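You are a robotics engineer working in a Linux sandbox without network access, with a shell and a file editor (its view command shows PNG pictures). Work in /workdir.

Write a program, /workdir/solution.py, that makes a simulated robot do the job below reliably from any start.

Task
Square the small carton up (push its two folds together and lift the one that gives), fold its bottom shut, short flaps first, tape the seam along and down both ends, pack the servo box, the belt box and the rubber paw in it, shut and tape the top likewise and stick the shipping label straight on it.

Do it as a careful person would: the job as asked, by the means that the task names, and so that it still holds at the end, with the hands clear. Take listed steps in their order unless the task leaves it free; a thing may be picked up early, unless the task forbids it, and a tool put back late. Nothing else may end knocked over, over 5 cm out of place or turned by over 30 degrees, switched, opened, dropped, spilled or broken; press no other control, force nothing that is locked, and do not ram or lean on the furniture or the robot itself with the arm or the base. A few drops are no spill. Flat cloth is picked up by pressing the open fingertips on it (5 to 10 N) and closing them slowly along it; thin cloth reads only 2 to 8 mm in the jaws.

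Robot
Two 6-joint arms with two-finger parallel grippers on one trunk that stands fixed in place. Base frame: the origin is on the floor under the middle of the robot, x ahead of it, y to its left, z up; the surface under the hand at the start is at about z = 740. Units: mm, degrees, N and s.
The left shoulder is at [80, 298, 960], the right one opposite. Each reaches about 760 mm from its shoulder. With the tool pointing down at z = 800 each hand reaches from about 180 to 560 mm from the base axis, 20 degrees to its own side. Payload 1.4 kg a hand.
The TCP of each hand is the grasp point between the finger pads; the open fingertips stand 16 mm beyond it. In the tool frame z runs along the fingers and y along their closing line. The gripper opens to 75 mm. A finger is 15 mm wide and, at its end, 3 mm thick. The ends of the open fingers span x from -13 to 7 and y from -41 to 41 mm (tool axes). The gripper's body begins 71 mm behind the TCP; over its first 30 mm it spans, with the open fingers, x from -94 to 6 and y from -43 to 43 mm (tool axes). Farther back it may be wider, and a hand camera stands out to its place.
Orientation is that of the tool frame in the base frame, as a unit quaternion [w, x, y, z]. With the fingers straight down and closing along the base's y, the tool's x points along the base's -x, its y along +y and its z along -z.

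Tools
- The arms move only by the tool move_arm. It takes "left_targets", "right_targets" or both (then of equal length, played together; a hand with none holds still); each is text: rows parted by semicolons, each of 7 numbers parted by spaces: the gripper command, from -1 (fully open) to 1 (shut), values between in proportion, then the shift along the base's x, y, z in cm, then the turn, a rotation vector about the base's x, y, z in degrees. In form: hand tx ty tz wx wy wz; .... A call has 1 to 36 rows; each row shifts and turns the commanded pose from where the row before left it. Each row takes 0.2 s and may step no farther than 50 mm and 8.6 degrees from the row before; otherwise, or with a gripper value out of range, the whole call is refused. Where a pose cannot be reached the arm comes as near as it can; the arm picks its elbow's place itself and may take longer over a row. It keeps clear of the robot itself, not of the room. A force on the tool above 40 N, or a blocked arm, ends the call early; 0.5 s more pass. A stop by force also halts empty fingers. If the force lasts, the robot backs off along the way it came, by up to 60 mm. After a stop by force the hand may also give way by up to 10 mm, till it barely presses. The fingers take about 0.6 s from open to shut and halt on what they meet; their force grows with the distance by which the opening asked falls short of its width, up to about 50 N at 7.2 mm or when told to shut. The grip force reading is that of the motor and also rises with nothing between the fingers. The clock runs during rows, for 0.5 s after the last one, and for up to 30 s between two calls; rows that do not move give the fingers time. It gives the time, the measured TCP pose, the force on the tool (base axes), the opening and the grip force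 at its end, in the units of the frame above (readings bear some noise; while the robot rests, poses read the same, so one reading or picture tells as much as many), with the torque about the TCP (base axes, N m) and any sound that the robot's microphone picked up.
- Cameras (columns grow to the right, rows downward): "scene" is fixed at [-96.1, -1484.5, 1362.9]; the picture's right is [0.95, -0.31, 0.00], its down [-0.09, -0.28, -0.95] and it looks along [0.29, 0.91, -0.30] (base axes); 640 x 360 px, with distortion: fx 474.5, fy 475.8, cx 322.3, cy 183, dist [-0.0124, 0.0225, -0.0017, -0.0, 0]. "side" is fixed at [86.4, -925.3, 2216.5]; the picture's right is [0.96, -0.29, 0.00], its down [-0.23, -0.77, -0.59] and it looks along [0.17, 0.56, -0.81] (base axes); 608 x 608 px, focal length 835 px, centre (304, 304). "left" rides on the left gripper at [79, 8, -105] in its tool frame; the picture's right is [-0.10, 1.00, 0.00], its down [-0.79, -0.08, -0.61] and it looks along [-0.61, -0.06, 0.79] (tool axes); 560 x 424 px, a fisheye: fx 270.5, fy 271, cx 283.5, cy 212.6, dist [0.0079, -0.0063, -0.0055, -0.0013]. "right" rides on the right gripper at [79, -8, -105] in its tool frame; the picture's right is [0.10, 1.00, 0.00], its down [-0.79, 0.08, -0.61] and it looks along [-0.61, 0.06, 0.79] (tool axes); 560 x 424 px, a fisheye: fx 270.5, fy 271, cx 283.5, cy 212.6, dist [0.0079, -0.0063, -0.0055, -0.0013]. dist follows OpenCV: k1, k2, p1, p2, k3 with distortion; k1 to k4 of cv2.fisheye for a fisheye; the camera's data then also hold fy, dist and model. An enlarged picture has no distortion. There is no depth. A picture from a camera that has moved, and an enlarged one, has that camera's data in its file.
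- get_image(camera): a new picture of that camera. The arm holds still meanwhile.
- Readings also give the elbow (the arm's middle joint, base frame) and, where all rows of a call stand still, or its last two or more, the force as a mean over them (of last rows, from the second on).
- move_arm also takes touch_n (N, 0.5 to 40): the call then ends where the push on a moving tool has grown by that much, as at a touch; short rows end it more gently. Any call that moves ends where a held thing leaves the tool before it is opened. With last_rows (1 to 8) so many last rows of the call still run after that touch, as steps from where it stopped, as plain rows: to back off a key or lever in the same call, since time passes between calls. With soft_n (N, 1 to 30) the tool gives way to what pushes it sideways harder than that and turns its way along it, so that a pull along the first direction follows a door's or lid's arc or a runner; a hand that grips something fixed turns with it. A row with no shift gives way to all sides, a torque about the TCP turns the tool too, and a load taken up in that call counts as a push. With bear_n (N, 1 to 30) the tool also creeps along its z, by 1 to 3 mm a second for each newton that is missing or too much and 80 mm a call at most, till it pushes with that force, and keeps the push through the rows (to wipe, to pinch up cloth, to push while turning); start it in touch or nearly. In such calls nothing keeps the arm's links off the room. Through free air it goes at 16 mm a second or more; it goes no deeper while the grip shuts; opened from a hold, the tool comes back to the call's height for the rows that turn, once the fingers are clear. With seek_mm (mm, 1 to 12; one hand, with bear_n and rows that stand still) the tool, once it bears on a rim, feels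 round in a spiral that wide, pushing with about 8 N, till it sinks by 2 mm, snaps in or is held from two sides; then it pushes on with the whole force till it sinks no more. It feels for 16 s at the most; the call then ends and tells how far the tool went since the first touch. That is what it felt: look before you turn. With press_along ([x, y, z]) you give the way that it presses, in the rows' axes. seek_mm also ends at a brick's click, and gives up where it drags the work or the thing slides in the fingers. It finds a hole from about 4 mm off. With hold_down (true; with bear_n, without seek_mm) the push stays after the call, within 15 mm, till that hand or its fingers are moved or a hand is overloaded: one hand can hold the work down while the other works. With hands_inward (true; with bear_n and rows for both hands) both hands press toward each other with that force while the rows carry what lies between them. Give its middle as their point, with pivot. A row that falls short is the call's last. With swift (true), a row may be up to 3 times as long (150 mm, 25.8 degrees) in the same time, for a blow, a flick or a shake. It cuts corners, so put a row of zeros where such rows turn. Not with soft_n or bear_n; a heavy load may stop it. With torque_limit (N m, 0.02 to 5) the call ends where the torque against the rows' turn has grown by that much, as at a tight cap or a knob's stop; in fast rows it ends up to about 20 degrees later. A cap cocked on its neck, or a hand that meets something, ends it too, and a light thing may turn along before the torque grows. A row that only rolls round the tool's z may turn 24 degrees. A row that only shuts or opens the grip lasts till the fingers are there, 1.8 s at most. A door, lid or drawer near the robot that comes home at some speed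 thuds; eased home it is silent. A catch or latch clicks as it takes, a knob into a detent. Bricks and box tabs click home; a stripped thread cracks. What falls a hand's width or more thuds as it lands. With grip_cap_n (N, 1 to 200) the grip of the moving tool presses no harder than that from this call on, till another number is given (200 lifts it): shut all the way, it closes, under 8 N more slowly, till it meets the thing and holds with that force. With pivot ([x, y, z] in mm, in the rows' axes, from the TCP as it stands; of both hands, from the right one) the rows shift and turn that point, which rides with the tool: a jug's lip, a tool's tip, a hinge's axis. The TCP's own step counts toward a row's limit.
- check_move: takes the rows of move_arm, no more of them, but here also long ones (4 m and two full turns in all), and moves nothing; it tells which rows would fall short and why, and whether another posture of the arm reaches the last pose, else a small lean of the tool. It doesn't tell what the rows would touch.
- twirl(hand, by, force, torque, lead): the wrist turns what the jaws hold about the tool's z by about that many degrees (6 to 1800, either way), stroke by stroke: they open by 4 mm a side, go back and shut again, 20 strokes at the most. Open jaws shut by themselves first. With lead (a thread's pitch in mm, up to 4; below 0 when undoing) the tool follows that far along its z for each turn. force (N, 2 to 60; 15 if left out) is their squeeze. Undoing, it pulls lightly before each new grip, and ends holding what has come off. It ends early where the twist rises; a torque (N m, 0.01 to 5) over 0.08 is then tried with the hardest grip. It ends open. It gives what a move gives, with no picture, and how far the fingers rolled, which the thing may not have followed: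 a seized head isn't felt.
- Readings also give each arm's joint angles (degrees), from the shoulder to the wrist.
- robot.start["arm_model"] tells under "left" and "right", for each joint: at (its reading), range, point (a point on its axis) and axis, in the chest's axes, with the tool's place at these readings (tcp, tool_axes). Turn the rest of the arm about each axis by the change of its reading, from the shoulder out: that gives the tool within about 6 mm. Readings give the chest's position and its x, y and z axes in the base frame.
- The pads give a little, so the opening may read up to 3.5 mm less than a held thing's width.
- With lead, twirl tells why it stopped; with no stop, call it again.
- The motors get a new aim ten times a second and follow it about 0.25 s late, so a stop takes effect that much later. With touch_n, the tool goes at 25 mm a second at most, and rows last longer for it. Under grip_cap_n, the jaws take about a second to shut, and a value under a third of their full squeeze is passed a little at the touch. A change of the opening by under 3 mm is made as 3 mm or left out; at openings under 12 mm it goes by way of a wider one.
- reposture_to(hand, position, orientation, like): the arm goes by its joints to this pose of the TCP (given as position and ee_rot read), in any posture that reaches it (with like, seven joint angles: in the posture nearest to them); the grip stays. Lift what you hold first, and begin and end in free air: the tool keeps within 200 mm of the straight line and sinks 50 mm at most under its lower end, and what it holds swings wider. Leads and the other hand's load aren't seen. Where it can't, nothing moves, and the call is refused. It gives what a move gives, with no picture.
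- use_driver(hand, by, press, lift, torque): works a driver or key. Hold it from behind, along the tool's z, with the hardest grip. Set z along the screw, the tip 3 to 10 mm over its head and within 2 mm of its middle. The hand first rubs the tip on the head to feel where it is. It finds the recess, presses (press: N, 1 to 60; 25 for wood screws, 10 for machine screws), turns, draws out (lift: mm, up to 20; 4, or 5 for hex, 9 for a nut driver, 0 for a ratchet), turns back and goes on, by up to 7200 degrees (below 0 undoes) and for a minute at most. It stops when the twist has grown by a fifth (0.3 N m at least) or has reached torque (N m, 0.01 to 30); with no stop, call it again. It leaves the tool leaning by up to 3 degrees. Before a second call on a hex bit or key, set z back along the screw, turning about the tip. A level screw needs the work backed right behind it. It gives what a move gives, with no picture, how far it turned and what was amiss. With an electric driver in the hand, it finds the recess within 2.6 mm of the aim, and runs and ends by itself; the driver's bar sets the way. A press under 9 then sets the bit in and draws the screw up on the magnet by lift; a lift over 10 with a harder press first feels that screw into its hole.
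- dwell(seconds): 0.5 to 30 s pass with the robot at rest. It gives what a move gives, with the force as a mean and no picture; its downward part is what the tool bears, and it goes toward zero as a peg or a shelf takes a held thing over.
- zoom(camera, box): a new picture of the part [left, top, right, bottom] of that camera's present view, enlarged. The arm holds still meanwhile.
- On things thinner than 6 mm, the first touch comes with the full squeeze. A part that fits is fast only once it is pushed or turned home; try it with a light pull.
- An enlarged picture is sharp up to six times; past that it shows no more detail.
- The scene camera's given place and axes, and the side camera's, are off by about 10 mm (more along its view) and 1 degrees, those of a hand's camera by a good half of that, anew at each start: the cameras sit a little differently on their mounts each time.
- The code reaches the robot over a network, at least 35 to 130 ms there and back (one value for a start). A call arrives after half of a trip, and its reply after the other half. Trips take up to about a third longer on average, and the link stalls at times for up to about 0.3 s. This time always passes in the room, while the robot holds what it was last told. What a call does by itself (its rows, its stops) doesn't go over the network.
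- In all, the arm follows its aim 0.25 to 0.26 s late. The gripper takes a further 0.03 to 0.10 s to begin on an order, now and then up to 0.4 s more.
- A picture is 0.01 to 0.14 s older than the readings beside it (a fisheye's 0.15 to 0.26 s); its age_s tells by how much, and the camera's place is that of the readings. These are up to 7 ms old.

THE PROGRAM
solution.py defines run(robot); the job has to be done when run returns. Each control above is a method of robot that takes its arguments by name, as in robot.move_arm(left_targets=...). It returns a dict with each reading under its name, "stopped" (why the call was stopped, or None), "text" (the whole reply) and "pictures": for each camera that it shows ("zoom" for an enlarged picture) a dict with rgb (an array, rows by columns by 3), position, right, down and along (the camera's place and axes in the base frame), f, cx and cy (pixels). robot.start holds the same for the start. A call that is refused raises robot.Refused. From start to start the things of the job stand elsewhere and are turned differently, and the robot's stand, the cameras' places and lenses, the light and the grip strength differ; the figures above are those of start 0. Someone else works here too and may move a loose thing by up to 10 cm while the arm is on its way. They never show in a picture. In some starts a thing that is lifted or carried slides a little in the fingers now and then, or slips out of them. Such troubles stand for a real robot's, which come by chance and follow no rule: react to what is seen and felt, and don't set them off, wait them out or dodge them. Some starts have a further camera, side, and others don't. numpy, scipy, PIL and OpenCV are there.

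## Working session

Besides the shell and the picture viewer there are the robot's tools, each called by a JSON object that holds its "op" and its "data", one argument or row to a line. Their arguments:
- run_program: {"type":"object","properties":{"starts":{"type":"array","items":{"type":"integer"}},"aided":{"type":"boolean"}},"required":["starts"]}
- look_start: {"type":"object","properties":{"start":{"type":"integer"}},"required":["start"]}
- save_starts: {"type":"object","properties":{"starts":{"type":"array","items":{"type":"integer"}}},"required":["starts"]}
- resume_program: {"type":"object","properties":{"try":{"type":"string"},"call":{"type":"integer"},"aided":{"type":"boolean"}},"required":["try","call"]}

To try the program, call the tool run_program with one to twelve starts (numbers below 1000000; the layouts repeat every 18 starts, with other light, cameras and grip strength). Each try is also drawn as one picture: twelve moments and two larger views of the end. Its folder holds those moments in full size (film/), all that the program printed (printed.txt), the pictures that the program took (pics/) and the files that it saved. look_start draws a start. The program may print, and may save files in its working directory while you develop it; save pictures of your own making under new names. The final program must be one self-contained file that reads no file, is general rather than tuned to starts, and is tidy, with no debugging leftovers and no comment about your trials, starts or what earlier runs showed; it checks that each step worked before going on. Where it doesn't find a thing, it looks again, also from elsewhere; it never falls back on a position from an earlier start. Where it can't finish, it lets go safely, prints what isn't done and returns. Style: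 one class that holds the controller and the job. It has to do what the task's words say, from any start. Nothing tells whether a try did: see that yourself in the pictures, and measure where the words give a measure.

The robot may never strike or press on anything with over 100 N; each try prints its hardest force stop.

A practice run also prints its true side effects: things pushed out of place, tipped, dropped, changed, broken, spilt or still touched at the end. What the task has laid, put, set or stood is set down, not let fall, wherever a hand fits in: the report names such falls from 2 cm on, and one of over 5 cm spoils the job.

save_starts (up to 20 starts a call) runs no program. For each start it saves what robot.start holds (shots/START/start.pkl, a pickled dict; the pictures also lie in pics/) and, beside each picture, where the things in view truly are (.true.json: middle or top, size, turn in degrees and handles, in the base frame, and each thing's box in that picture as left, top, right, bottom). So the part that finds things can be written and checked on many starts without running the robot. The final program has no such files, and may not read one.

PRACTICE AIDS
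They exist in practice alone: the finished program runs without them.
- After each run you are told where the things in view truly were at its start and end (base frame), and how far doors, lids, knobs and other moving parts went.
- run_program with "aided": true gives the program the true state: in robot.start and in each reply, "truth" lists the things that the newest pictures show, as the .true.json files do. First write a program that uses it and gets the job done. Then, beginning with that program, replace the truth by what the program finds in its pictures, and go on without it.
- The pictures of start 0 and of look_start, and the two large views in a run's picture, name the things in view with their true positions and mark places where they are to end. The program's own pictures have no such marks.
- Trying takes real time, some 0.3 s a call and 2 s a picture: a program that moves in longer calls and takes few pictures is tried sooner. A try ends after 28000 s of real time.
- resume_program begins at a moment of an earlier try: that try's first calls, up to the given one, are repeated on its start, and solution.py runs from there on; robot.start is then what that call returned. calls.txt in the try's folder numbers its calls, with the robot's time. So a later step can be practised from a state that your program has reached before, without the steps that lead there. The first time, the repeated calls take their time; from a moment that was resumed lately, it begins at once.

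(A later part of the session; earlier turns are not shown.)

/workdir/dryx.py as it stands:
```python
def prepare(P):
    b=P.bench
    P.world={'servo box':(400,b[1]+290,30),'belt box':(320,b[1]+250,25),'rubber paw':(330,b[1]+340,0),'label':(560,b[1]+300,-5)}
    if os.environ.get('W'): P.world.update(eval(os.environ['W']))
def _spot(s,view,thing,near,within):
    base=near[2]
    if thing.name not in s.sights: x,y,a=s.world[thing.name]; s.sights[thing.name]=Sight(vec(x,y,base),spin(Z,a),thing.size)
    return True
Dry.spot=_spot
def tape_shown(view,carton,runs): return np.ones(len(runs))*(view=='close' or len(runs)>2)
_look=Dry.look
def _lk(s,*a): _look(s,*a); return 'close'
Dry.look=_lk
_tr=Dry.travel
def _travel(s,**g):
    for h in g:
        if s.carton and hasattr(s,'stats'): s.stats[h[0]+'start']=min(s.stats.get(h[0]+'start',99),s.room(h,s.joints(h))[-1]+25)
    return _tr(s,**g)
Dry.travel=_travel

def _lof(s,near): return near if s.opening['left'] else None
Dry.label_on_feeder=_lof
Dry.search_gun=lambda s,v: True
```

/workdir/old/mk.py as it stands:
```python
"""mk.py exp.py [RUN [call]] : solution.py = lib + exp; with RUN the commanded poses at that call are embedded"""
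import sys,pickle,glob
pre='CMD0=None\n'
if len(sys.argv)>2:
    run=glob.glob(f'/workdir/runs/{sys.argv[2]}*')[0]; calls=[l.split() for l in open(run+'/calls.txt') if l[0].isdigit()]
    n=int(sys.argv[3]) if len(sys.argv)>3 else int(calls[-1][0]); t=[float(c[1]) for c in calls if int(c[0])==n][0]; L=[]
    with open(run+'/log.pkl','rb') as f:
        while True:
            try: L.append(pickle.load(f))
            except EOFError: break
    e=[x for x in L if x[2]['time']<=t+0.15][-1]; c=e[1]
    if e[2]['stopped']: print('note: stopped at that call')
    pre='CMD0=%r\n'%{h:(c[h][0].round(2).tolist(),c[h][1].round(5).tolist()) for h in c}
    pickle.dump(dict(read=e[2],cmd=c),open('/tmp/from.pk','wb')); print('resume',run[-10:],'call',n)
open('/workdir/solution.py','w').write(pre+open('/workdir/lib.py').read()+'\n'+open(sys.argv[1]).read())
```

```bash
cd /workdir && cat dev.py && cat mk.py && wc -l src/*.py
```

```text
# ======================= development wrapper (never part of the final program) =======================
import base64, pickle, time, traceback, zlib
np.set_printoptions(precision=1, suppress=True, linewidth=200)
def enc(o):
    if isinstance(o, tuple) and hasattr(o, '_fields'): return {'__nt': type(o).__name__, 'v': [enc(x) for x in o]}
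    if isinstance(o, SimpleNamespace): return {'__ns': enc(vars(o))}
    if isinstance(o, dict): return {k: enc(v) for k, v in o.items()}
    if isinstance(o, (list, tuple)): return type(o)(enc(x) for x in o)
    return o
def dec(o):
    if isinstance(o, dict):
        if '__nt' in o: return globals()[o['__nt']](*[dec(x) for x in o['v']])
        if '__ns' in o: return SimpleNamespace(**dec(o['__ns']))
        return {k: dec(v) for k, v in o.items()}
    if isinstance(o, (list, tuple)): return type(o)(dec(x) for x in o)
    return o
def dump(name, o):
    with open(name, 'ab') as f: pickle.dump(enc(o), f)
class Proxy:
    def __init__(s, robot): s.r = robot; s.start = robot.start; s.Refused = robot.Refused; s.n = 0; s.truth = {}; s.fresh = []; s.up(robot.start); s.tag = ''
    def up(s, r):
        if r.get('truth') is not None:
            s.fresh = r['truth']
            for t in r['truth']: s.truth[t['name'].replace('small carton ', '')] = t
    def __getattr__(s, name):
        def call(**k):
            r = getattr(s.r, name)(**k); s.n += 1; s.up(r); s.last = r
            dump('calls.pk', dict(n=s.n, name=name, tag=s.tag, args=k, reply={a: b for a, b in r.items() if a not in ('pictures', 'truth')}))
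            return r
        return call
def note(*a):
    with open('notes.txt', 'a') as f: print(*a, file=f)
class Base(Packer):
    def __init__(s, robot):
        robot = Proxy(robot)
        if 'right_position' not in robot.start: robot.start = robot.r.dwell(seconds=0.5); extra = 1
        else: extra = 0
        super().__init__(robot); s.index = 0
        if OPT.get('state'):
            st = dec(pickle.loads(zlib.decompress(base64.b64decode(OPT['state'])))); robot.n = st.pop('_n') + extra; robot.truth = st.pop('_truth'); s.__dict__.update(st); s.held = {}; vars(s).pop('put_back', 0)
    def save(s, name):
        st = {k: v for k, v in vars(s).items() if k not in ('robot', 'views', 'points', 'held')}; st['reading'] = {k: v for k, v in s.reading.items() if k not in ('pictures', 'truth')}
        st['_n'] = s.robot.n; st['_truth'] = s.robot.truth; dump(f'state_{name}.pk', st)
    def picture(s, hand, **k):
        v = super().picture(hand, **k)
        dump('views.pk', dict(n=s.robot.n, tag=s.robot.tag, view={k: x for k, x in vars(v).items() if k not in ('rgb', 'tint', 'edges')} | {'clear': cv2.imencode('.png', v.clear)[1]}, truth=s.robot.fresh, carton=s.carton)); v.n = s.robot.n
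        return v
    def shot(s, name, target=None, w=100, cam='scene'):
        """a debugging picture from a fixed camera"""
        if OPT.get('dry'): return
        if 'fixed' not in vars(s): s.fixed = {}
        if cam not in s.fixed: s.fixed[cam] = {k: v for k, v in s.robot.get_image(camera=cam)['pictures'][cam].items() if k != 'rgb'}
        c = s.fixed[cam]; d = (vec(420, -70, 850) if target is None else target) - c['position']; W, H = (640, 360) if cam == 'scene' else (608, 608)
        u = vec(d @ c['right'], d @ c['down']) / (d @ c['along']) * c['f'] + (c['cx'], c['cy']); w = min(W / 2, w * c['f'] / (d @ c['along']) * 3.3); b = np.r_[u - (w, w * H / W), u + (w, w * H / W)]
        b[[0, 2]] += max(0, -b[0]) - max(0, b[2] - W); b[[1, 3]] += max(0, -b[1]) - max(0, b[3] - H)
        cv2.imwrite(f'{s.robot.n:03d}_{name}.jpg', s.robot.zoom(camera=cam, box=[int(x) for x in np.clip(b, 0, [W, H, W, H])])['pictures']['zoom']['rgb'][:, :, ::-1]); note(s.robot.n, name, s.true_line())
    def true_line(s):
        T = s.robot.truth; g = lambda k: round(T[k]['now']) if k in T else '?'; c = T.get('small carton', {})
        return f"wall {g('left wall')} " + ' '.join(e[0] + ' ' + ' '.join(str(g(f'{w} {e} flap')) for w in ('left', 'right', 'front', 'back')) for e in ('bottom', 'top')) + f" {c.get('centre')} {c.get('yaw')} {c.get('tilt')}"
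    def steps(s):
        def wrapped(i, name, step):
            def go():
                s.robot.tag = name; s.index = i; s.save(str(i)); note(f'== {i} {name} call {s.robot.n} t {s.reading["time"]} cpu {time.process_time():.0f}')
                try: return step()
                except BaseException: note(traceback.format_exc()); raise
            return go
        L = [(n, wrapped(i, n, f)) for i, (n, f) in enumerate(super().steps())]
        s.end = min(len(L), OPT.get('to', 99) + 1)
        return L[s.index:s.end]
"""mk.py [final] [to=N] [from=RUN:STEP] [x=extra.py] [key=value] : builds solution.py"""
import sys,glob,base64,zlib,pickle,os
src=''.join(open(f).read() for f in sorted(glob.glob('/workdir/src/*.py')))
if 'final' not in sys.argv:
    O=dict(a.split('=',1) for a in sys.argv[1:] if '=' in a); O={k:int(v) if v.isdigit() else v for k,v in O.items()}
    if 'from' in O:
        r,k=O['from'].split(':'); run=glob.glob(f'/workdir/runs/{r}*')[0]; b=open(f'{run}/state_{k}.pk','rb').read(); O['state']=base64.b64encode(zlib.compress(b)).decode()
        print('resume',os.path.basename(run),'call',pickle.loads(b)['_n'],'t',pickle.loads(b)['reading']['time'])
    src+=f'\n\nOPT = {O!r}\n'+open('/workdir/dev.py').read()+open('/workdir/devx.py').read()+(open('/workdir/'+O['x']).read() if 'x' in O else '')
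    src+='''
def run(robot):
    d = Dev(robot)
    try: d.work()
    finally: d.index = getattr(d, 'end', 0); d.save('end'); note('end call', d.robot.n, 't', d.reading['time'], 'cpu', round(time.process_time()))
'''
open('/workdir/solution.py','w').write(src); compile(src,'solution.py','exec')
    85 src/a_head.py
   299 src/b_math.py
   329 src/c_shapes.py
   299 src/d_arm.py
   254 src/e_see.py
   775 src/f_job.py
  2041 total
```

```bash
cd /workdir && sed -i "s/('robot', 'views', 'points', 'held')/('robot', 'views', 'points', 'held', 'to_pack')/" dev.py && cat devx.py | head -80 && cat src/f_job.py
```

```text
def true_numbers(T, c):
    """the carton's numbers from truth, for the posture that c claims"""
    t = T['small carton']; g = lambda k: T[k]['now'] if k in T else np.nan
    a = next((v for v in (g('left wall'), g('right wall'), 180 - g('back wall')) if not np.isnan(v)), 90); F = on_table(*t['centre'][:2], t['yaw'])
    if not c.shut: p = at(F, 76 * cosd(a), 0 if c.lying else 76.75 * sind(a), 0); fl = [g(f'{w} bottom flap') for w in ('left', 'right', 'front', 'back')]
    else: a = 180 - a; p = at(F, -76 * cosd(a), 0 if c.lying else -76.75 * sind(a), 0); fl = [g(f'{w} top flap') for w in ('left', 'right', 'back', 'front')]
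    return np.r_[p[:2], t['yaw'], a, fl]
def fmt(a): return ' '.join(f'{x:.0f}' for x in a)
class Dev(Base):
    def calibrate(s, views):
        points = super().calibrate(views); dump('survey.pk', dict(errors=s.errors, points=points, poses=[(v.n, v.p, v.R) for v in views])); return points
    def take_stock(s, *a):
        super().take_stock(*a); note('bench', s.bench, 'gun', s.gun, 'carton', fmt(s.carton[:3]))
    def fit_carton(s, views, *a, **k):
        before = s.carton; t = time.process_time(); score = super().fit_carton(views, *a, **k); n = carton_numbers(s.carton)
        dump('fits.pk', dict(views=[v.n for v in views], before=before, after=s.carton, score=score, truth=dict(s.robot.truth), tag=s.robot.tag, wood=s.wood))
        tr = f' true {fmt(true_numbers(s.robot.truth, s.carton))} z {s.robot.truth["small carton"]["centre"][2]:.0f}' if 'small carton' in s.robot.truth else ''
        note(s.robot.n, f'  carton {score:.2f} guess {fmt(carton_numbers(before))} fit {fmt(n)}{tr} {time.process_time() - t:.1f}s'); return score
    def fit_gun(s, views, *a):
        ok = super().fit_gun(views, *a); t = s.robot.truth.get('red tape gun'); note(s.robot.n, '  gun', ok, fmt(s.gun), t and (t['centre'], t['yaw'], t['tilt'])); return ok
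    def gun_in_hand(s, held):
        h = super().gun_in_hand(held); note(s.robot.n, '  in hand', h.p - held.p, rotvec(h.R @ held.R.T), h is held); return h
    def drive(s, *a, **k):
        try: m = super().drive(*a, **k)
        except BaseException as e:
            with open('moves.txt', 'a') as f: print(s.robot.n, 'FAILED', e, file=f)
            raise
        with open('moves.txt', 'a') as f:
            fr = sys._getframe(1); fr = fr.f_back if fr.f_code.co_name in ('settle', 'roll', 'swing') else fr
            print(s.robot.n, fr.f_code.co_name, *[f"| {h[0]} at {fmt(at(s.pose(h), *(k[h][-1] if isinstance(k[h], list) else k[h]).tip))} miss {fmt(m[h])} lag {fmt(s.lag[h])} F {fmt(s.reading[h + '_wrist_force'])} w {s.width(h):.1f}" for h in m], s.heard, file=f)
        return m
    def steps(s):
        def shown(i, name, step):
            def go():
                try: step()
                finally:
                    if OPT.get('shots', 1): s.shot(f's{s.index}')
            return go
        return [(n, shown(i, n, f)) for i, (n, f) in enumerate(super().steps())]
import sys
_Dev = Dev
class Dev(_Dev):
    def spot(s, view, thing, near, within):
        ok = super().spot(view, thing, near, within); t = s.robot.truth.get(thing.name.replace('label', 'shipping label')); g = s.sights.get(thing.name)
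        note(s.robot.n, '  spot', thing.name, ok, ok and f'{fmt(g.p)} {yaw_of(g):.1f} {g.size}', t and (t['centre'], t['yaw'], t['tilt'])); return ok
    def see_tape(s):
        super().see_tape(); note(s.robot.n, '  tape seen', s.carton.taped, s.sealed)
    def let_go(s):
        note(s.robot.n, '  TROUBLE', str(sys.exc_info()[1])[:150], [f.name for f in traceback.extract_tb(sys.exc_info()[2]) if f.name not in ('go', 'drive', 'play', '<lambda>', 'insist')][-3:]); super().let_go()

    # ------------------------------------------------------------------------------------- the survey and the plan

    def survey(self):
        """Calibrate the arms, map the table, find the carton and the gun, and choose where to work."""
        self.opening = {hand: SHUT for hand in HANDS}
        self.travel(left=HOME, right=HOME)
        views = []
        for hand in HANDS:
            for q in SURVEY_JOINTS:
                self.travel(**{hand: q})
                views.append(self.picture(hand))
            self.travel(**{hand: HOME})
        self.take_stock(views, self.calibrate(views))
        self.see_gun()
        self.see_carton()

    def take_stock(self, views, points):
        tints = self.table_tints(views)
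        self.leaflet = self.find_leaflet(points)
        self.gun = self.gun_guesses(views, 0)[0]
        self.map_table(tints)
        card = looks_card(tints).astype(np.float32) * (self.free_room > 0) * (self.edge_room > 0)
        sheet = grid(np.linspace(-175, 175, 15), np.linspace(-114, 114, 11), 0)
        x, y, yaw = self.climb(lambda places: on_map(card, spread_over(places, sheet)).mean(-1),
                               vec(450, -120, -90), [70, 110, 60], 15, first=3000)
        views = sorted(views, key=lambda view: unit(view.p - vec(x, y, TABLE)) @ view.R[:, 2])[:6]
        fits = [self.fine_fit(views, carton_shape(FLAT), np.r_[x, y, yaw + half_turn, FLAT.wall, FLAT.flaps],
                              [8, 8, 3] + [0] * 5) for half_turn in (0, 180)]
        x, y, yaw = max(fits, key=lambda fit: fit[1])[0][:3]
        self.carton = FLAT._replace(x=x, y=y, yaw=wrap(yaw + 80) - 80)
        self.floor = TABLE + 90
        places = grid(np.arange(405, 475, 5), np.arange(-120, -30, 5))
        shortfall = np.maximum(175 - on_map(self.free_room, places), 0) + np.maximum(135 - on_map(self.edge_room, places), 0)
        self.bench = places[np.argmin(4 * shortfall + norm(places - (425, -70)))]
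        places = grid(np.arange(370, 475, 5), np.arange(-120, -30, 5))
        shortfall = np.maximum(158 - on_map(self.free_room, places), 0) + np.maximum(90 - on_map(self.edge_room, places), 0)
        self.dock = places[np.argmin(4 * shortfall + norm(places - (385, -50)))]

    def sheet_room(self, places):
        """How much room the flat carton has at rows of x, y and yaw, before it meets a thing or tips off the table."""
        return np.minimum(on_map(self.free_room, spread_over(places, SHEET_RIM)).min(-1), on_map(self.edge_room, places) - 105)

    def sheet_cost(self, places):
        """How badly rows of x, y and yaw suit the flat carton for being squared up."""
        ledge, fold, tube = np.moveaxis(spread_over(places, vec([-70, -122, 0], [-185, -60, 0], [-75, 0, 0])), -2, 0)
        return norm(tube[..., :2] - self.bench - (0, 30)) + 3 * np.abs(places[..., 2] + 78) \
            + 6 * np.maximum(22 - self.sheet_room(places), 0) + 6 * np.maximum(20 - on_map(self.edge_room, ledge), 0) \
            + 2 * np.maximum(70 - on_map(self.free_room, fold), 0) + 2 * np.maximum(295 - ledge[..., 0], 0)

    def sheet_way(self):
        """Rows of x, y and yaw along which the flat carton can slide to where it is squared up."""
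        places = grid(self.bench[0] + np.arange(-20, 70, 5), self.bench[1] + np.arange(-110, 20, 5), np.arange(-90, -69, 2))
        start, goal = vec(*self.carton[:3]), places[self.sheet_cost(places).argmin()]
        shares = grid(np.linspace(0, 1, 5), np.arange(-80, 81, 10), np.arange(-80, 81, 10))
        vias = start + shares[:, :1] * (goal - start) + stack(shares[:, 1], shares[:, 2], 0)
        gone = np.linspace(0, 1, 13)[1:, None]
        ways = np.concatenate([start + gone * (vias - start)[:, None], vias[:, None] + gone * (goal - vias)[:, None]], 1)
        length = norm((vias - start) * (1, 1, 3)) + norm((goal - vias) * (1, 1, 3))
        return ways[np.argmin(length + 3 * np.maximum(18 - self.sheet_room(ways), 0).sum(-1) + norm(shares[:, 1:]) / 10)]

    def parking_place(self):
        """Where the gun can lie clear of the work, turned so that the hand can take it with the grip for taping."""
        places = grid(np.arange(320, 480, 10), np.arange(-600, -400, 10), np.arange(10, 70, 5))
        spheres = spread_over(places, GUN_SPHERES[:, :3] * (1, 1, 0))
        swept = spread_over(self.sheet_way()[::-4], SHEET_RIM).reshape(-1, 3)
        from_sheet = (cdist(spheres.reshape(-1, 3), swept).min(-1).reshape(len(places), -1) - GUN_SPHERES[:, 3]).min(-1)
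        from_things = (on_map(self.free_room, spheres) - GUN_SPHERES[:, 3]).min(-1)
        margins = [(from_sheet - 50) / 30, (from_things - 15) / 20, (on_map(self.edge_room, spheres[:, 3]) - 45) / 20]
        for held in (TAPE_GRIP, CARRY_GRIPS[0]):
            for grip in np.moveaxis(spread_over(places, local(held, ZERO) + vec(ZERO, 110 * Z)), 1, 0):
                margins.append((inverse('right', Pose(grip, spin(Z, places[:, 2]) @ held.R.T))[1] - 4) / 6)
        return np.r_[places[np.argmax(np.min(margins, 0) + 0.02 * np.minimum(margins, 3).sum(0))], 0]

    # ----------------------------------------------------------------------------------------------- going on safely

    def withdraw(self, *hands, back=35, up=45):
        """Draw hands back along their fingers, and then up."""
        poses = {hand: self.pose(hand) for hand in hands}
        self.lag.update({hand: np.zeros(6) for hand in hands})
        self.drive(15, gain=0, **{hand: [Aim(at(pose, 0, 0, 16 - back) + height * Z, pose.R) for height in (8, up)]
                                  for hand, pose in poses.items()})

    def release(self, hand):
        self.carries(hand, ())
        self.busy[hand], self.opening[hand] = False, min(self.width(hand) + 16, OPEN)
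        self.play({hand: [self.read_pose(hand)]}, rest=1, grip_cap_n=200)
        if self.room(hand, self.joints(hand))[[0, -1]].min() < 0:
            self.withdraw(hand, up=70)

    def let_go(self):
        """After trouble: free the hands. What one of them carries is laid down, or else kept in it."""
        for hand in sorted(HANDS, key=lambda hand: hand in self.held):
            for _ in range(3):
                try:
                    self.held[hand][1]() if hand in self.held else self.release(hand)
                    break
                except (RuntimeError, self.robot.Refused) as trouble:
                    print(f'while letting go: {trouble}')

    def attempt(self, action):
        """Tell whether an action goes through. If it does not, free the hands."""
        try:
            action()
        except (RuntimeError, self.robot.Refused) as trouble:
            print(f'Trouble: {trouble}.')
            self.let_go()
            return False
        return True

    def insist(self, done, act, look=None, tries=3):
        """Act and look again until the work is done."""
        for _ in range(tries):
            if done():
                return
            self.attempt(act)
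            if self.held:
                raise RuntimeError('a hand cannot lay down what it holds')
            (look or self.see_carton)()
        if not done():
            raise RuntimeError(f'{tries} tries did not do it')

    # ------------------------------------------------------------------------------------------------ the tape gun

    def gun_aim(self, held, pose, point=GUN_CENTRE, force=ZERO, borne=1.0, gives=ZERO):
        """The aim that holds the gun turned as the pose, with its `point` at the pose's place, and bears its weight."""
        weight = borne * GUN_WEIGHT * Z
        return Aim(pose.p, pose.R @ held.R.T, at(held, *point), force + weight,
                   np.cross(pose.R @ (GUN_CENTRE - point), weight) / 1000, gives)

    def gun_at(self, held, place, height, borne=1.0):
        frame, grip = gun_frame(*place), local(held, ZERO)
        return self.gun_aim(held, Pose(at(frame, *grip) + height * Z, frame.R), grip, borne=borne)

    def take_gun(self, held, way_back):
        """Grip the gun's handle, after a last look from close by."""
        expected = self.gun
        self.opening['right'] = 62
        self.travel(right=self.gun_at(held, self.gun, 110, 0))
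        if not self.fit_gun([self.picture('right')], [self.gun]) or gun_gap(self.gun, expected) > 24:
            raise RuntimeError('the tape gun is no longer where it was')
        self.settle(turn_gain=0.7, right=self.gun_at(held, self.gun, 42, 0))
        self.settle(step=10, right=self.gun_at(held, self.gun, 0, 0))
        if abs(self.grip('right', SHUT) - 22) > 5:
            raise RuntimeError('the tape gun is not in the jaws')
        self.carries('right', np.c_[at(held, *GUN_SPHERES[:, :3].T), GUN_SPHERES[:, 3]],
                     lambda: self.bring_gun_back(held, way_back))

    def lay_gun(self, held, place):
        """Lower the gun, which is held over its place, till the table bears it, and let go of it."""
        self.drive(7, gain=0, right=[self.gun_at(held, place, 4), self.gun_at(held, place, 0, 0)])
        self.carries('right', ())
        self.gun = place
        self.grip('right', 66)
        self.withdraw('right', back=55, up=60)

    def bring_gun_back(self, held, via):
        """Come down with the gun over a place, and carry it low from there to where it lay."""
        self.travel(right=self.gun_at(held, via, 120))
        self.settle(3, turn_gain=0.7, right=self.gun_at(held, via, 70))
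        self.drive(gain=0.7, right=[self.gun_at(held, place, 25) for place in (via, self.gun)])
        self.lay_gun(held, self.gun)

    def push_gun(self, start, direction, press):
        """Move the gun by a level stroke of the fingertips, which meanwhile press down so hard."""
        outward = unit((start - SHOULDER['right']) * (X + Y))
        R = axes(mix(-Z, outward, 30), -outward)
        self.opening['right'] = 30
        self.travel(right=Aim(start + 80 * Z, R))
        self.settle(3, right=Aim(start + 20 * Z, R))
        self.drive(7, gain=0, right=[Aim(start + gone * direction, R, force=press * (0.7 * np.sign(gone) * direction - Z))
                                     for gone in (0, 10, 50, 95)])
        self.withdraw('right', back=0, up=80)
        self.gun = np.r_[self.gun[:2] + 60 * direction[:2], self.gun[2], 0]

    def shift_gun(self, place):
        """Carry the gun, just clear of the table, toward a place as far as the best grip allows.

        If it has fallen upright it is first tipped on to its side, and if it is out of reach it is drawn nearer.
        """
        def course():
            return np.linspace(self.gun, np.r_[place[:2], self.gun[2] + wrap(place[2] - self.gun[2]), 0], 9)

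        def reach(held):
            margins = [[margin_of('right', self.gun_at(held, row, height)) for height in (0, 70)] for row in course()]
            return np.cumprod(np.min(margins, 1) > 3).sum()
        frame, held = gun_frame(*self.gun), max(CARRY_GRIPS, key=reach)
        if self.gun[3]:
            return self.push_gun(at(frame, *HUB + 70 * Z) + 22 * Z, -frame.R[:, 2], 0)
        if reach(held) < 2:
            return self.push_gun(at(frame, *HUB + 24 * Z), unit((HOIST[:3] - frame.p) * (X + Y)), 10)
        self.take_gun(held, self.gun)
        rows, carton = course()[:max(reach(held), 1)], carton_box(self.carton)
        self.gun_home = self.gun if self.gun_home is None else self.gun_home
< truncated lines 244-536 >
...30)):
            self.opening['left'] = opening
            self.drive(gain=0.4, left=Aim(at(frame, -40, 0, top + height), R, force=-force * Z))
        self.carton = self.carton._replace(flaps=np.full(4, 90.0))

    def holding_aim(self, height, force=0):
        frame = square_frame(self.carton)
        return Aim(at(frame, -60, 55, top_of(self.carton) + height),
                   jaw_axes(way(frame, 0.45, -0.8, -1), frame.R[:, 1], -frame.R[:, 0]), force=-force * Z)

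    def hold_flap(self):
        """Hold the carton by pressing the left hand on a flap, clear of the seam."""
        self.opening['left'] = SHUT
        self.drive(15, gain=0, left=self.holding_aim(25))
        for height, force in ((10, 0), (1, 8), (1, 14)):
            self.drive(gain=0.4, left=self.holding_aim(height, force))

    def run_tape(self, held):
        """Roll the tape up the near end wall, along the seam and down the far wall, and cut it."""
        frame, top = square_frame(self.carton), top_of(self.carton)

        def aim(x, z, lean, press=0, facing=0, drag=0):
            normal = frame.R @ mix(X, Z, facing)
            pose = Pose(at(frame, x, 0, top + z), frame.R @ spin(-Y, lean) @ stack(-Z, X, -Y))
            return self.gun_aim(held, pose, ROLLER, drag * frame.R @ mix(Z, -X, facing) - press * normal, 1, normal * bool(press))

        def roll(*where, step=5, gain=0.5, **how):
            self.drive(step, 4, gain, gain, right=aim(*where, **how))

        def stick(*where, **how):
            for press in (3, 5, 6, 7):
                roll(*where, press, **how)
                if 'rip' in self.heard:
                    break
            return press + 1
        self.travel(right=aim(165, 10, -5))
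        held = self.gun_in_hand(held)
        for x, gain in ((145, 0.7), (135, 0.5), (130, 0.3)):
            roll(x, -30, -5, step=10, gain=gain)
        free = self.lag['right'][:3].copy()
        press = stick(120, -30, -5)
        if 'rip' not in self.heard:
            raise RuntimeError('the tape does not take hold')
        for z in (-21, -14):
            roll(118, z, -5, press, drag=1.5)
        roll(118, -7, -5, 2, gain=0)
        self.lag['right'][:3] = free
        roll(114, 12, -5, gain=0, drag=1)
        roll(96, 12, -5, gain=0.3, facing=90, drag=1)
        roll(94, 7, -5, 9, 90, 1)
        roll(75, 7, -5, 9, 90, 2)
        self.withdraw('left', back=0, up=24)
        self.hold_flap()
        for x, lean in ((50, 8), (22, 20), (-8, 32), (-40, 42), (-70, 50), (-90, 52), (-100, 52)):
            roll(x, 7, lean, 9, 90, 2, step=8)
        self.lag['right'][:3] = free
        roll(-104, 11, 52, gain=0)
        roll(-130, 11, 52, gain=0.3, facing=90, drag=1)
        for x, z in ((-132, -15), (-128, -17)):
            roll(x, z, 52, gain=0.3, facing=180, drag=1)
        press = stick(-122, -18, 52, facing=180, drag=1)
        for z in (-33, -53):
            roll(-122, z, 52, press, 180, 2)
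        for lean in range(47, 20, -5):
            roll(-122, -53, lean, 3, 180)
            if 'snap' in self.heard:
                break
        roll(-142, -50, lean, step=10, gain=0)
        self.withdraw('left', up=60)
        self.travel(left=HOME)
        roll(-150, 45, lean, step=12, gain=0)

    def tape(self):
        def once():
            self.park_gun()
            self.turn_to(self.bench, TAPE_YAW, 8)
            self.press_shut()
            self.see_carton()
            self.take_gun(TAPE_GRIP, HOIST)
            self.drive(15, gain=0, right=[self.gun_at(TAPE_GRIP, *stage) for stage in
                                          ((self.gun, 5), (self.gun, 20), (HOIST, 20), (HOIST, 120))])
            self.run_tape(TAPE_GRIP)
            self.bring_gun_back(TAPE_GRIP, HOIST)
        self.sealed = False
        self.insist(lambda: self.sealed, once, lambda: (self.see_gun(), self.see_tape()), tries=4)

    # ----------------------------------------------------------------------------------------------------- packing

    def item_aim(self, frame, grip, height):
        """The aim that holds a thing `height` above where it would lie in this frame."""
        return Aim(at(frame, grip.offset, 0, 24 + height),
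                   frame.R @ spin(X, grip.tilt) @ spin(Y, grip.lean) @ axes(-Z, X), ZERO)

    def berth_of(self, thing):
        """Where a thing goes in the carton. The paw follows the servo box, as far as the hand can."""
        berth = BERTHS[thing.name]
        if thing is not PAW:
            return berth
        aside = (local(square_frame(self.carton), self.sights[SERVO.name].p) - berth.p) * (X + Y)
        return berth._replace(p=berth.p + (np.clip(aside, -12, 12) if norm(aside) < 35 else -28 * Z))

    def berth_way(self, berth):
        """Aims that lead from above the carton down between its flaps to a berth."""
        frame, (x, y, z) = square_frame(self.carton), berth.p
        return [self.item_aim(Pose(at(frame, x, share * y, 0), frame.R), berth._replace(tilt=share * berth.tilt), height)
                for height, share in ((208, 0.3), (136, 0.4), (86, 0.7), (34 + z / 2 + 8, 1), (z, 1))]

    def choose_grip(self, thing):
        """From which side and how aslant to take a thing, so that the arm keeps off its limits, the feeder and the carton."""
        sight, berth, label = self.sights[thing.name], BERTHS[thing.name], self.sights[LABEL.name]
        boxes = Box(at(label, 13, 0, -38), label.R, vec(73, 60, 38)), carton_box(self.carton)

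        def merit(choice):
            frame, grip = choice
            q, margins = zip(*[inverse('left', Pose(*self.item_aim(frame, grip, height)[:2])) for height in (0, 50, 110)])
            room = min(box_gap(box, *self.spheres('left', np.array(q))).min() for box in boxes)
            return min(2 * min(margins), room, 25) + min(margins) / 20 - abs(grip.lean - berth.lean) / 3
        choices = grid(np.arange(0, 360, 30 if thing is PAW else 180), np.arange(-18, berth.lean + 26, 2))
        return max([(Pose(sight.p, sight.R @ spin(Z, turn)), berth._replace(lean=lean, tilt=0)) for turn, lean in choices],
                   key=merit)

    def take_item(self, thing):
        """Grip a thing across its width, after a last look from close by."""
        self.opening['left'] = thing.size[1] + 21
        frame, grip = self.choose_grip(thing)
        self.travel(left=self.item_aim(frame, grip, 110))
        self.settle(4, turn_gain=0.7, left=self.item_aim(frame, grip, 90))
        if not self.spot(self.picture('left'), thing, frame.p, 25):
            raise RuntimeError(f'the {thing.name} is no longer where it was')
        sight = self.sights[thing.name]
        frame = Pose(sight.p, frame.R @ spin(Z, (thing is not PAW) * wrap(yaw_of(sight) - yaw_of(frame), 180)))
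        self.settle(turn_gain=0.7, left=self.item_aim(frame, grip, 42))
        self.settle(step=10, left=self.item_aim(frame, grip, 0))
        if np.abs(self.grip('left', SHUT, grip_cap_n=22) + 1.5 - vec(*thing.size[1:])).min() > 6:
            raise RuntimeError(f'the {thing.name} is not in the jaws')
        spheres = local(self.item_aim(frame, grip, 0), at(frame, vec(-1, 0, 1) * (sight.size[0] / 2 - 20), 0, 16))
        self.carries('left', np.c_[spheres, np.full(3, 28)],
                     lambda: self.set_down([self.item_aim(frame, grip, height) for height in (110, 40, 0)]))
        self.drive(12, gain=0, left=[self.item_aim(frame, grip, height) for height in (10, 110)])

    def set_down(self, aims):
        """Lower what the left hand holds through these aims, let go of it at the last, and come up the same way."""
        self.travel(left=aims[0])
        self.settle(3, left=aims[0])
        for aim in aims[1:-1]:
            self.drive(gain=0.7, left=aim)
        self.drive(8, gain=0, left=aims[-1])
        self.carries('left', ())
        self.grip('left', self.width('left') + 13, grip_cap_n=200)
        self.drive(gain=0, left=aims[-2::-1])

    def is_packed(self, thing):
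        return (np.abs(local(square_frame(self.carton), self.sights[thing.name].p)[:2]) < (LENGTH / 2, WIDTH / 2)).all()

    def pack(self, thing):
        def put_in():
            berth, frame = self.berth_of(thing), square_frame(self.carton)
            self.take_item(thing)
            self.set_down(self.berth_way(berth))
            self.sights[thing.name] = Sight(at(frame, *berth.p), frame.R, thing.size)

        def look():
            self.see_thing(thing, BOARD, [(390, 250), (430, 360), self.carton[:2], (420, 120), (340, 200)])
        self.travel(right=HOME)
        look()
        self.insist(lambda: self.is_packed(thing), put_in, look, tries=5)

    def pack_all(self):
        self.see_label()
        while self.to_pack:
            self.pack(self.to_pack[0])
            del self.to_pack[0]
            self.see_carton()

    # --------------------------------------------------------------------------------------------------- the label

    def label_aim(self, frame, x, z, pitch=30):
        return Aim(at(frame, x, 0, z), frame.R @ axes(mix(X, -Z, pitch), Y) @ spin(Y, self.slant))

    def label_place(self):
        frame = square_frame(self.carton)
        return Pose(at(frame, 0, LABEL_Y, top_of(self.carton)), frame.R)

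    def choose_slant(self, frame):
        """Choose how slantwise to take the label, so that the arm keeps off its limits and off the carton."""
        merits = {}
        for self.slant in range(-35, 21, 5):
            aims = [self.label_aim(frame, x, z) for x, z in ((-133, 95), (-75, 0), (-43, 0))]
            q, margins = zip(*[inverse('left', Pose(aim.p - aim.R @ TIP, aim.R)) for aim in aims])
            room = box_gap(carton_box(self.carton), *self.spheres('left', np.array(q))).min()
            merits[self.slant] = min(*margins, 10) + min(room, 30) / 2 - abs(self.slant) / 8
        self.slant = max(merits, key=merits.get)

    def take_label(self):
        """Pinch the end of the label that stands out over the feeder, and peel the label off."""
        frame = self.sights[LABEL.name]
        self.opening['left'] = 30
        self.choose_slant(frame)
        self.travel(left=self.label_aim(frame, -110, 85, 35))
        self.settle(3, turn_gain=0.7, left=self.label_aim(frame, -95, 25))
        frame = self.label_on_feeder(frame)
        if frame is None:
            raise RuntimeError('the label is no longer where it was')
        self.settle(1.5, turn_gain=0.7, left=self.label_aim(frame, -75, 0))
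        self.settle(1.5, 8, 0.7, left=self.label_aim(frame, -43, 0))
        self.grip('left', SHUT)
        self.drive(6, gain=0, left=[self.label_aim(frame, x, z) for x, z in ((-47, 14), (-93, 45), (-133, 95))])
        hanging = at(frame, *vec([25, -18, -12], [25, 18, -12], [62, -18, -46], [62, 18, -46]).T)
        self.carries('left', np.c_[local(self.label_aim(frame, 0, 0), hanging) + TIP, np.full(4, 26)], self.lay_label)

    def lay_label(self):
        """Lay the label down from its hanging end on, press it on with the right hand, and rub it down."""
        place = self.label_place()
        R = axes(way(place, -0.3, 0.45, -1), -place.R[:, 0])

        def finger(x, y, z, force=0):
            return Aim(at(place, x, y, z), R, force=-force * Z)
        self.opening['right'] = SHUT
        self.travel(left=self.label_aim(place, -17, 105), right=finger(100, -20, 75))
        self.settle(1.5, turn_gain=0.8, left=self.label_aim(place, -17, 85))
        self.drive(8, turn_gain=0.5, left=self.label_aim(place, -17, 70))
        for angle in (36, 28, 18, 10, 4):
            self.drive(6, gain=0.4, left=self.label_aim(place, 57 - 99.5 * cosd(angle), 99.5 * sind(angle), min(30, 20 + angle / 2)))
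        for x, z, force in ((25, 25, 0), (18, 8, 0), (18, 0, 6)):
            self.drive(gain=0.4 * (force == 0), right=finger(x, 0, z, force))
        self.carries('left', ())
        self.sights[LABEL.name] = Sight(*place, LABEL.size)
        self.grip('left', 11)
        self.drive(6, gain=0, left=[self.label_aim(place, x, z, 22) for x, z in ((-62, 12), (-92, 37), (-110, 90))])
        self.travel(left=self.holding_aim(60))
        self.hold_flap()
        self.drive(12, gain=0, right=[finger(x, y, 0, 5) for x, y in
                                      ((-50, 0), (50, 0), (50, 27), (-50, 27), (-50, -27), (50, -27))])
        self.withdraw(*HANDS, back=0, up=70)

    def stick_label(self):
        def is_on():
            return norm(self.sights[LABEL.name].p - self.label_place().p) < 45

        def stick():
            self.turn_to(self.bench, WORK_YAW - 6, 6)
            self.take_label()
            self.lay_label()

        def look():
            self.see_carton()
            place = self.label_place().p
            if not (is_on() and any(self.spot(self.look('left', place, bearing, 75, 300), LABEL, place, 80)
                                    for bearing in (130, 200, 70))):
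                self.see_label()
        self.see_label()
        self.insist(is_on, stick, look, tries=4)
        skew = wrap(yaw_of(self.sights[LABEL.name]) - yaw_of(self.label_place()), 180)
        if abs(skew) > 6:
            raise RuntimeError(f'it sticks {abs(skew):.0f} degrees askew')

    # ----------------------------------------------------------------------------------------------------- the job

    def steps(self):
        def shut(end):
            return [(f'turn the carton to shut its {end}', lambda: self.turn_to(self.bench, WORK_YAW, 6)),
                    (f'fold the short flaps of the {end}', self.fold_short_flaps),
                    (f'fold the long flaps of the {end}', self.fold_long_flaps),
                    (f'tape the {end}', self.tape)]
        return [('survey the table', self.survey), ('lay the tape gun ready', self.park_gun),
                ('lay the flat carton out', self.lay_out), ('square the carton up', self.square_up),
                ('stand it on its top', self.stand_up), *shut('bottom'),
                ('tip the carton over', lambda: self.insist(lambda: self.carton.lying, self.tip_over)),
                ('stand it on its bottom', self.stand_up), ('turn it for packing', lambda: self.turn_to(self.dock, PACK_YAW, 5)),
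                ('pack the servo box, the belt box and the rubber paw', self.pack_all), *shut('top'),
                ('stick the label on', self.stick_label), ('put the tape gun back', self.return_gun)]

    def work(self):
        """Take the steps in their order. A step that fails is tried once more, after a fresh look."""
        steps = self.steps()
        for number, (_, step) in enumerate(steps):
            def again():
                if number:
                    self.see_gun()
                    self.see_carton()
                step()
            if not self.attempt(step) and (self.held or not self.attempt(again)):
                print(f'Not done: {"; ".join(name for name, _ in steps[number:])}.')
                return
        print('The carton is packed, taped and labelled.')


def run(robot):
    Packer(robot).work()
```

```bash
cd /workdir && python3 mk.py to=0 && python3 dry.py 425 -70 2>&1 | tail -3 | cut -c1-200; python3 mk.py to=0
```

```text
17 stick the label on 45 calls 114 s 6 pics arms 3
18 put the tape gun back 7 calls 23 s 2 pics 
[425. -70.] 4:rlean -4 | 5:rlean -4 | 6:rlean -14 | 9:rlean -6 | 12:llean -6 | 14:rlean -4 | 17:arms 3
```

{"op": "run_program", "data": {
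  "starts": [54],
  "aided": true
}}

```text
start 54: the program ran to its end; ended at 132 s after 48 calls; force stops 0; side effects: none; picture: runs/082_start54/film.png
truly, at the start (base frame, mm): small carton middle [419.0, -71.0, 742.0], turned -84.0 degrees; servo box middle [389.0, 237.0, 764.0], turned 114.0 degrees; small carton inside top [378.0, -75.0, 818.0], turned -84.0 degrees; belt box middle [294.0, 255.0, 761.0], turned 109.0 degrees; rubber paw middle [349.0, 333.0, 764.0], turned -69.0 degrees; shipping label middle [541.0, 209.0, 815.0], turned -98.0 degrees; small carton left bottom flap middle [334.0, -44.0, 748.0], turned to 0.0 degrees (shut 90.0, open 0.0); small carton front bottom flap middle [333.0, -80.0, 742.0], turned to 0.0 degrees (shut 90.0, open 0.0); small carton left wall middle [416.0, -36.0, 748.0], turned to 2.0 degrees (shut 90.0, open 0.0); order board middle [335.0, 271.0, 744.0], turned 111.0 degrees; small carton back bottom flap middle [348.0, -229.0, 751.0], turned to 0.0 degrees (shut 90.0, open 0.0); small carton left top flap middle [498.0, -28.0, 748.0], turned to 0.0 degrees (shut 90.0, open 0.0); small carton front top flap middle [505.0, -63.0, 742.0], turned to 0.0 degrees (shut 90.0, open 0.0); small carton back wall middle [434.0, -220.0, 751.0], turned to 178.0 degrees (shut 90.0, open 0.0); label feeder middle [567.0, 205.0, 777.0], turned -98.0 degrees; small carton back top flap middle [520.0, -212.0, 751.0], turned to 0.0 degrees (shut 90.0, open 0.0)
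truly, at the end (base frame, mm): small carton middle [419.0, -71.0, 742.0], turned -84.0 degrees; servo box middle [389.0, 237.0, 764.0], turned 114.0 degrees; small carton inside top [378.0, -75.0, 818.0], turned -84.0 degrees; belt box middle [294.0, 255.0, 761.0], turned 109.0 degrees; rubber paw middle [349.0, 333.0, 764.0], turned -69.0 degrees; shipping label middle [541.0, 209.0, 815.0], turned -98.0 degrees; small carton back bottom flap middle [348.0, -229.0, 751.0], turned to 0.0 degrees (shut 90.0, open 0.0); small carton left bottom flap middle [334.0, -44.0, 748.0], turned to 0.0 degrees (shut 90.0, open 0.0); small carton left wall middle [416.0, -36.0, 748.0], turned to 2.0 degrees (shut 90.0, open 0.0); small carton back wall middle [434.0, -220.0, 751.0], turned to 178.0 degrees (shut 90.0, open 0.0); small carton front bottom flap middle [333.0, -80.0, 742.0], turned to 0.0 degrees (shut 90.0, open 0.0); small carton left top flap middle [498.0, -28.0, 748.0], turned to 0.0 degrees (shut 90.0, open 0.0); small carton front top flap middle [505.0, -63.0, 742.0], turned to 0.0 degrees (shut 90.0, open 0.0); small carton back top flap middle [520.0, -212.0, 751.0], turned to 0.0 degrees (shut 90.0, open 0.0); red tape gun middle [402.0, -502.0, 769.0], turned 8.0 degrees; label feeder middle [567.0, 205.0, 777.0], turned -98.0 degrees
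truly, parts that move: small carton left bottom flap turns from 90 (shut) to 0 (open) degrees: 0 at the start, 0 to 0 on the way, 0 at the end; small carton front bottom flap turns from 90 (shut) to 0 (open) degrees: 0 at the start, 0 to 0 on the way, 0 at the end; small carton left wall turns from 90 (shut) to 0 (open) degrees: 2 at the start, 2 to 2 on the way, 2 at the end; small carton back bottom flap turns from 90 (shut) to 0 (open) degrees: 0 at the start, 0 to 0 on the way, 0 at the end; small carton left top flap turns from 90 (shut) to 0 (open) degrees: 0 at the start, 0 to 0 on the way, 0 at the end; small carton front top flap turns from 90 (shut) to 0 (open) degrees: 0 at the start, 0 to 0 on the way, 0 at the end; small carton back wall turns from 90 (shut) to 0 (open) degrees: 178 at the start, 178 to 178 on the way, 178 at the end; small carton back top flap turns from 90 (shut) to 0 (open) degrees: 0 at the start, 0 to 0 on the way, 0 at the end
The carton is packed, taped and labelled.
```

```bash
cd /workdir && cp -r src old/src_082 && python3 mk.py
```

```text
(no output)
```

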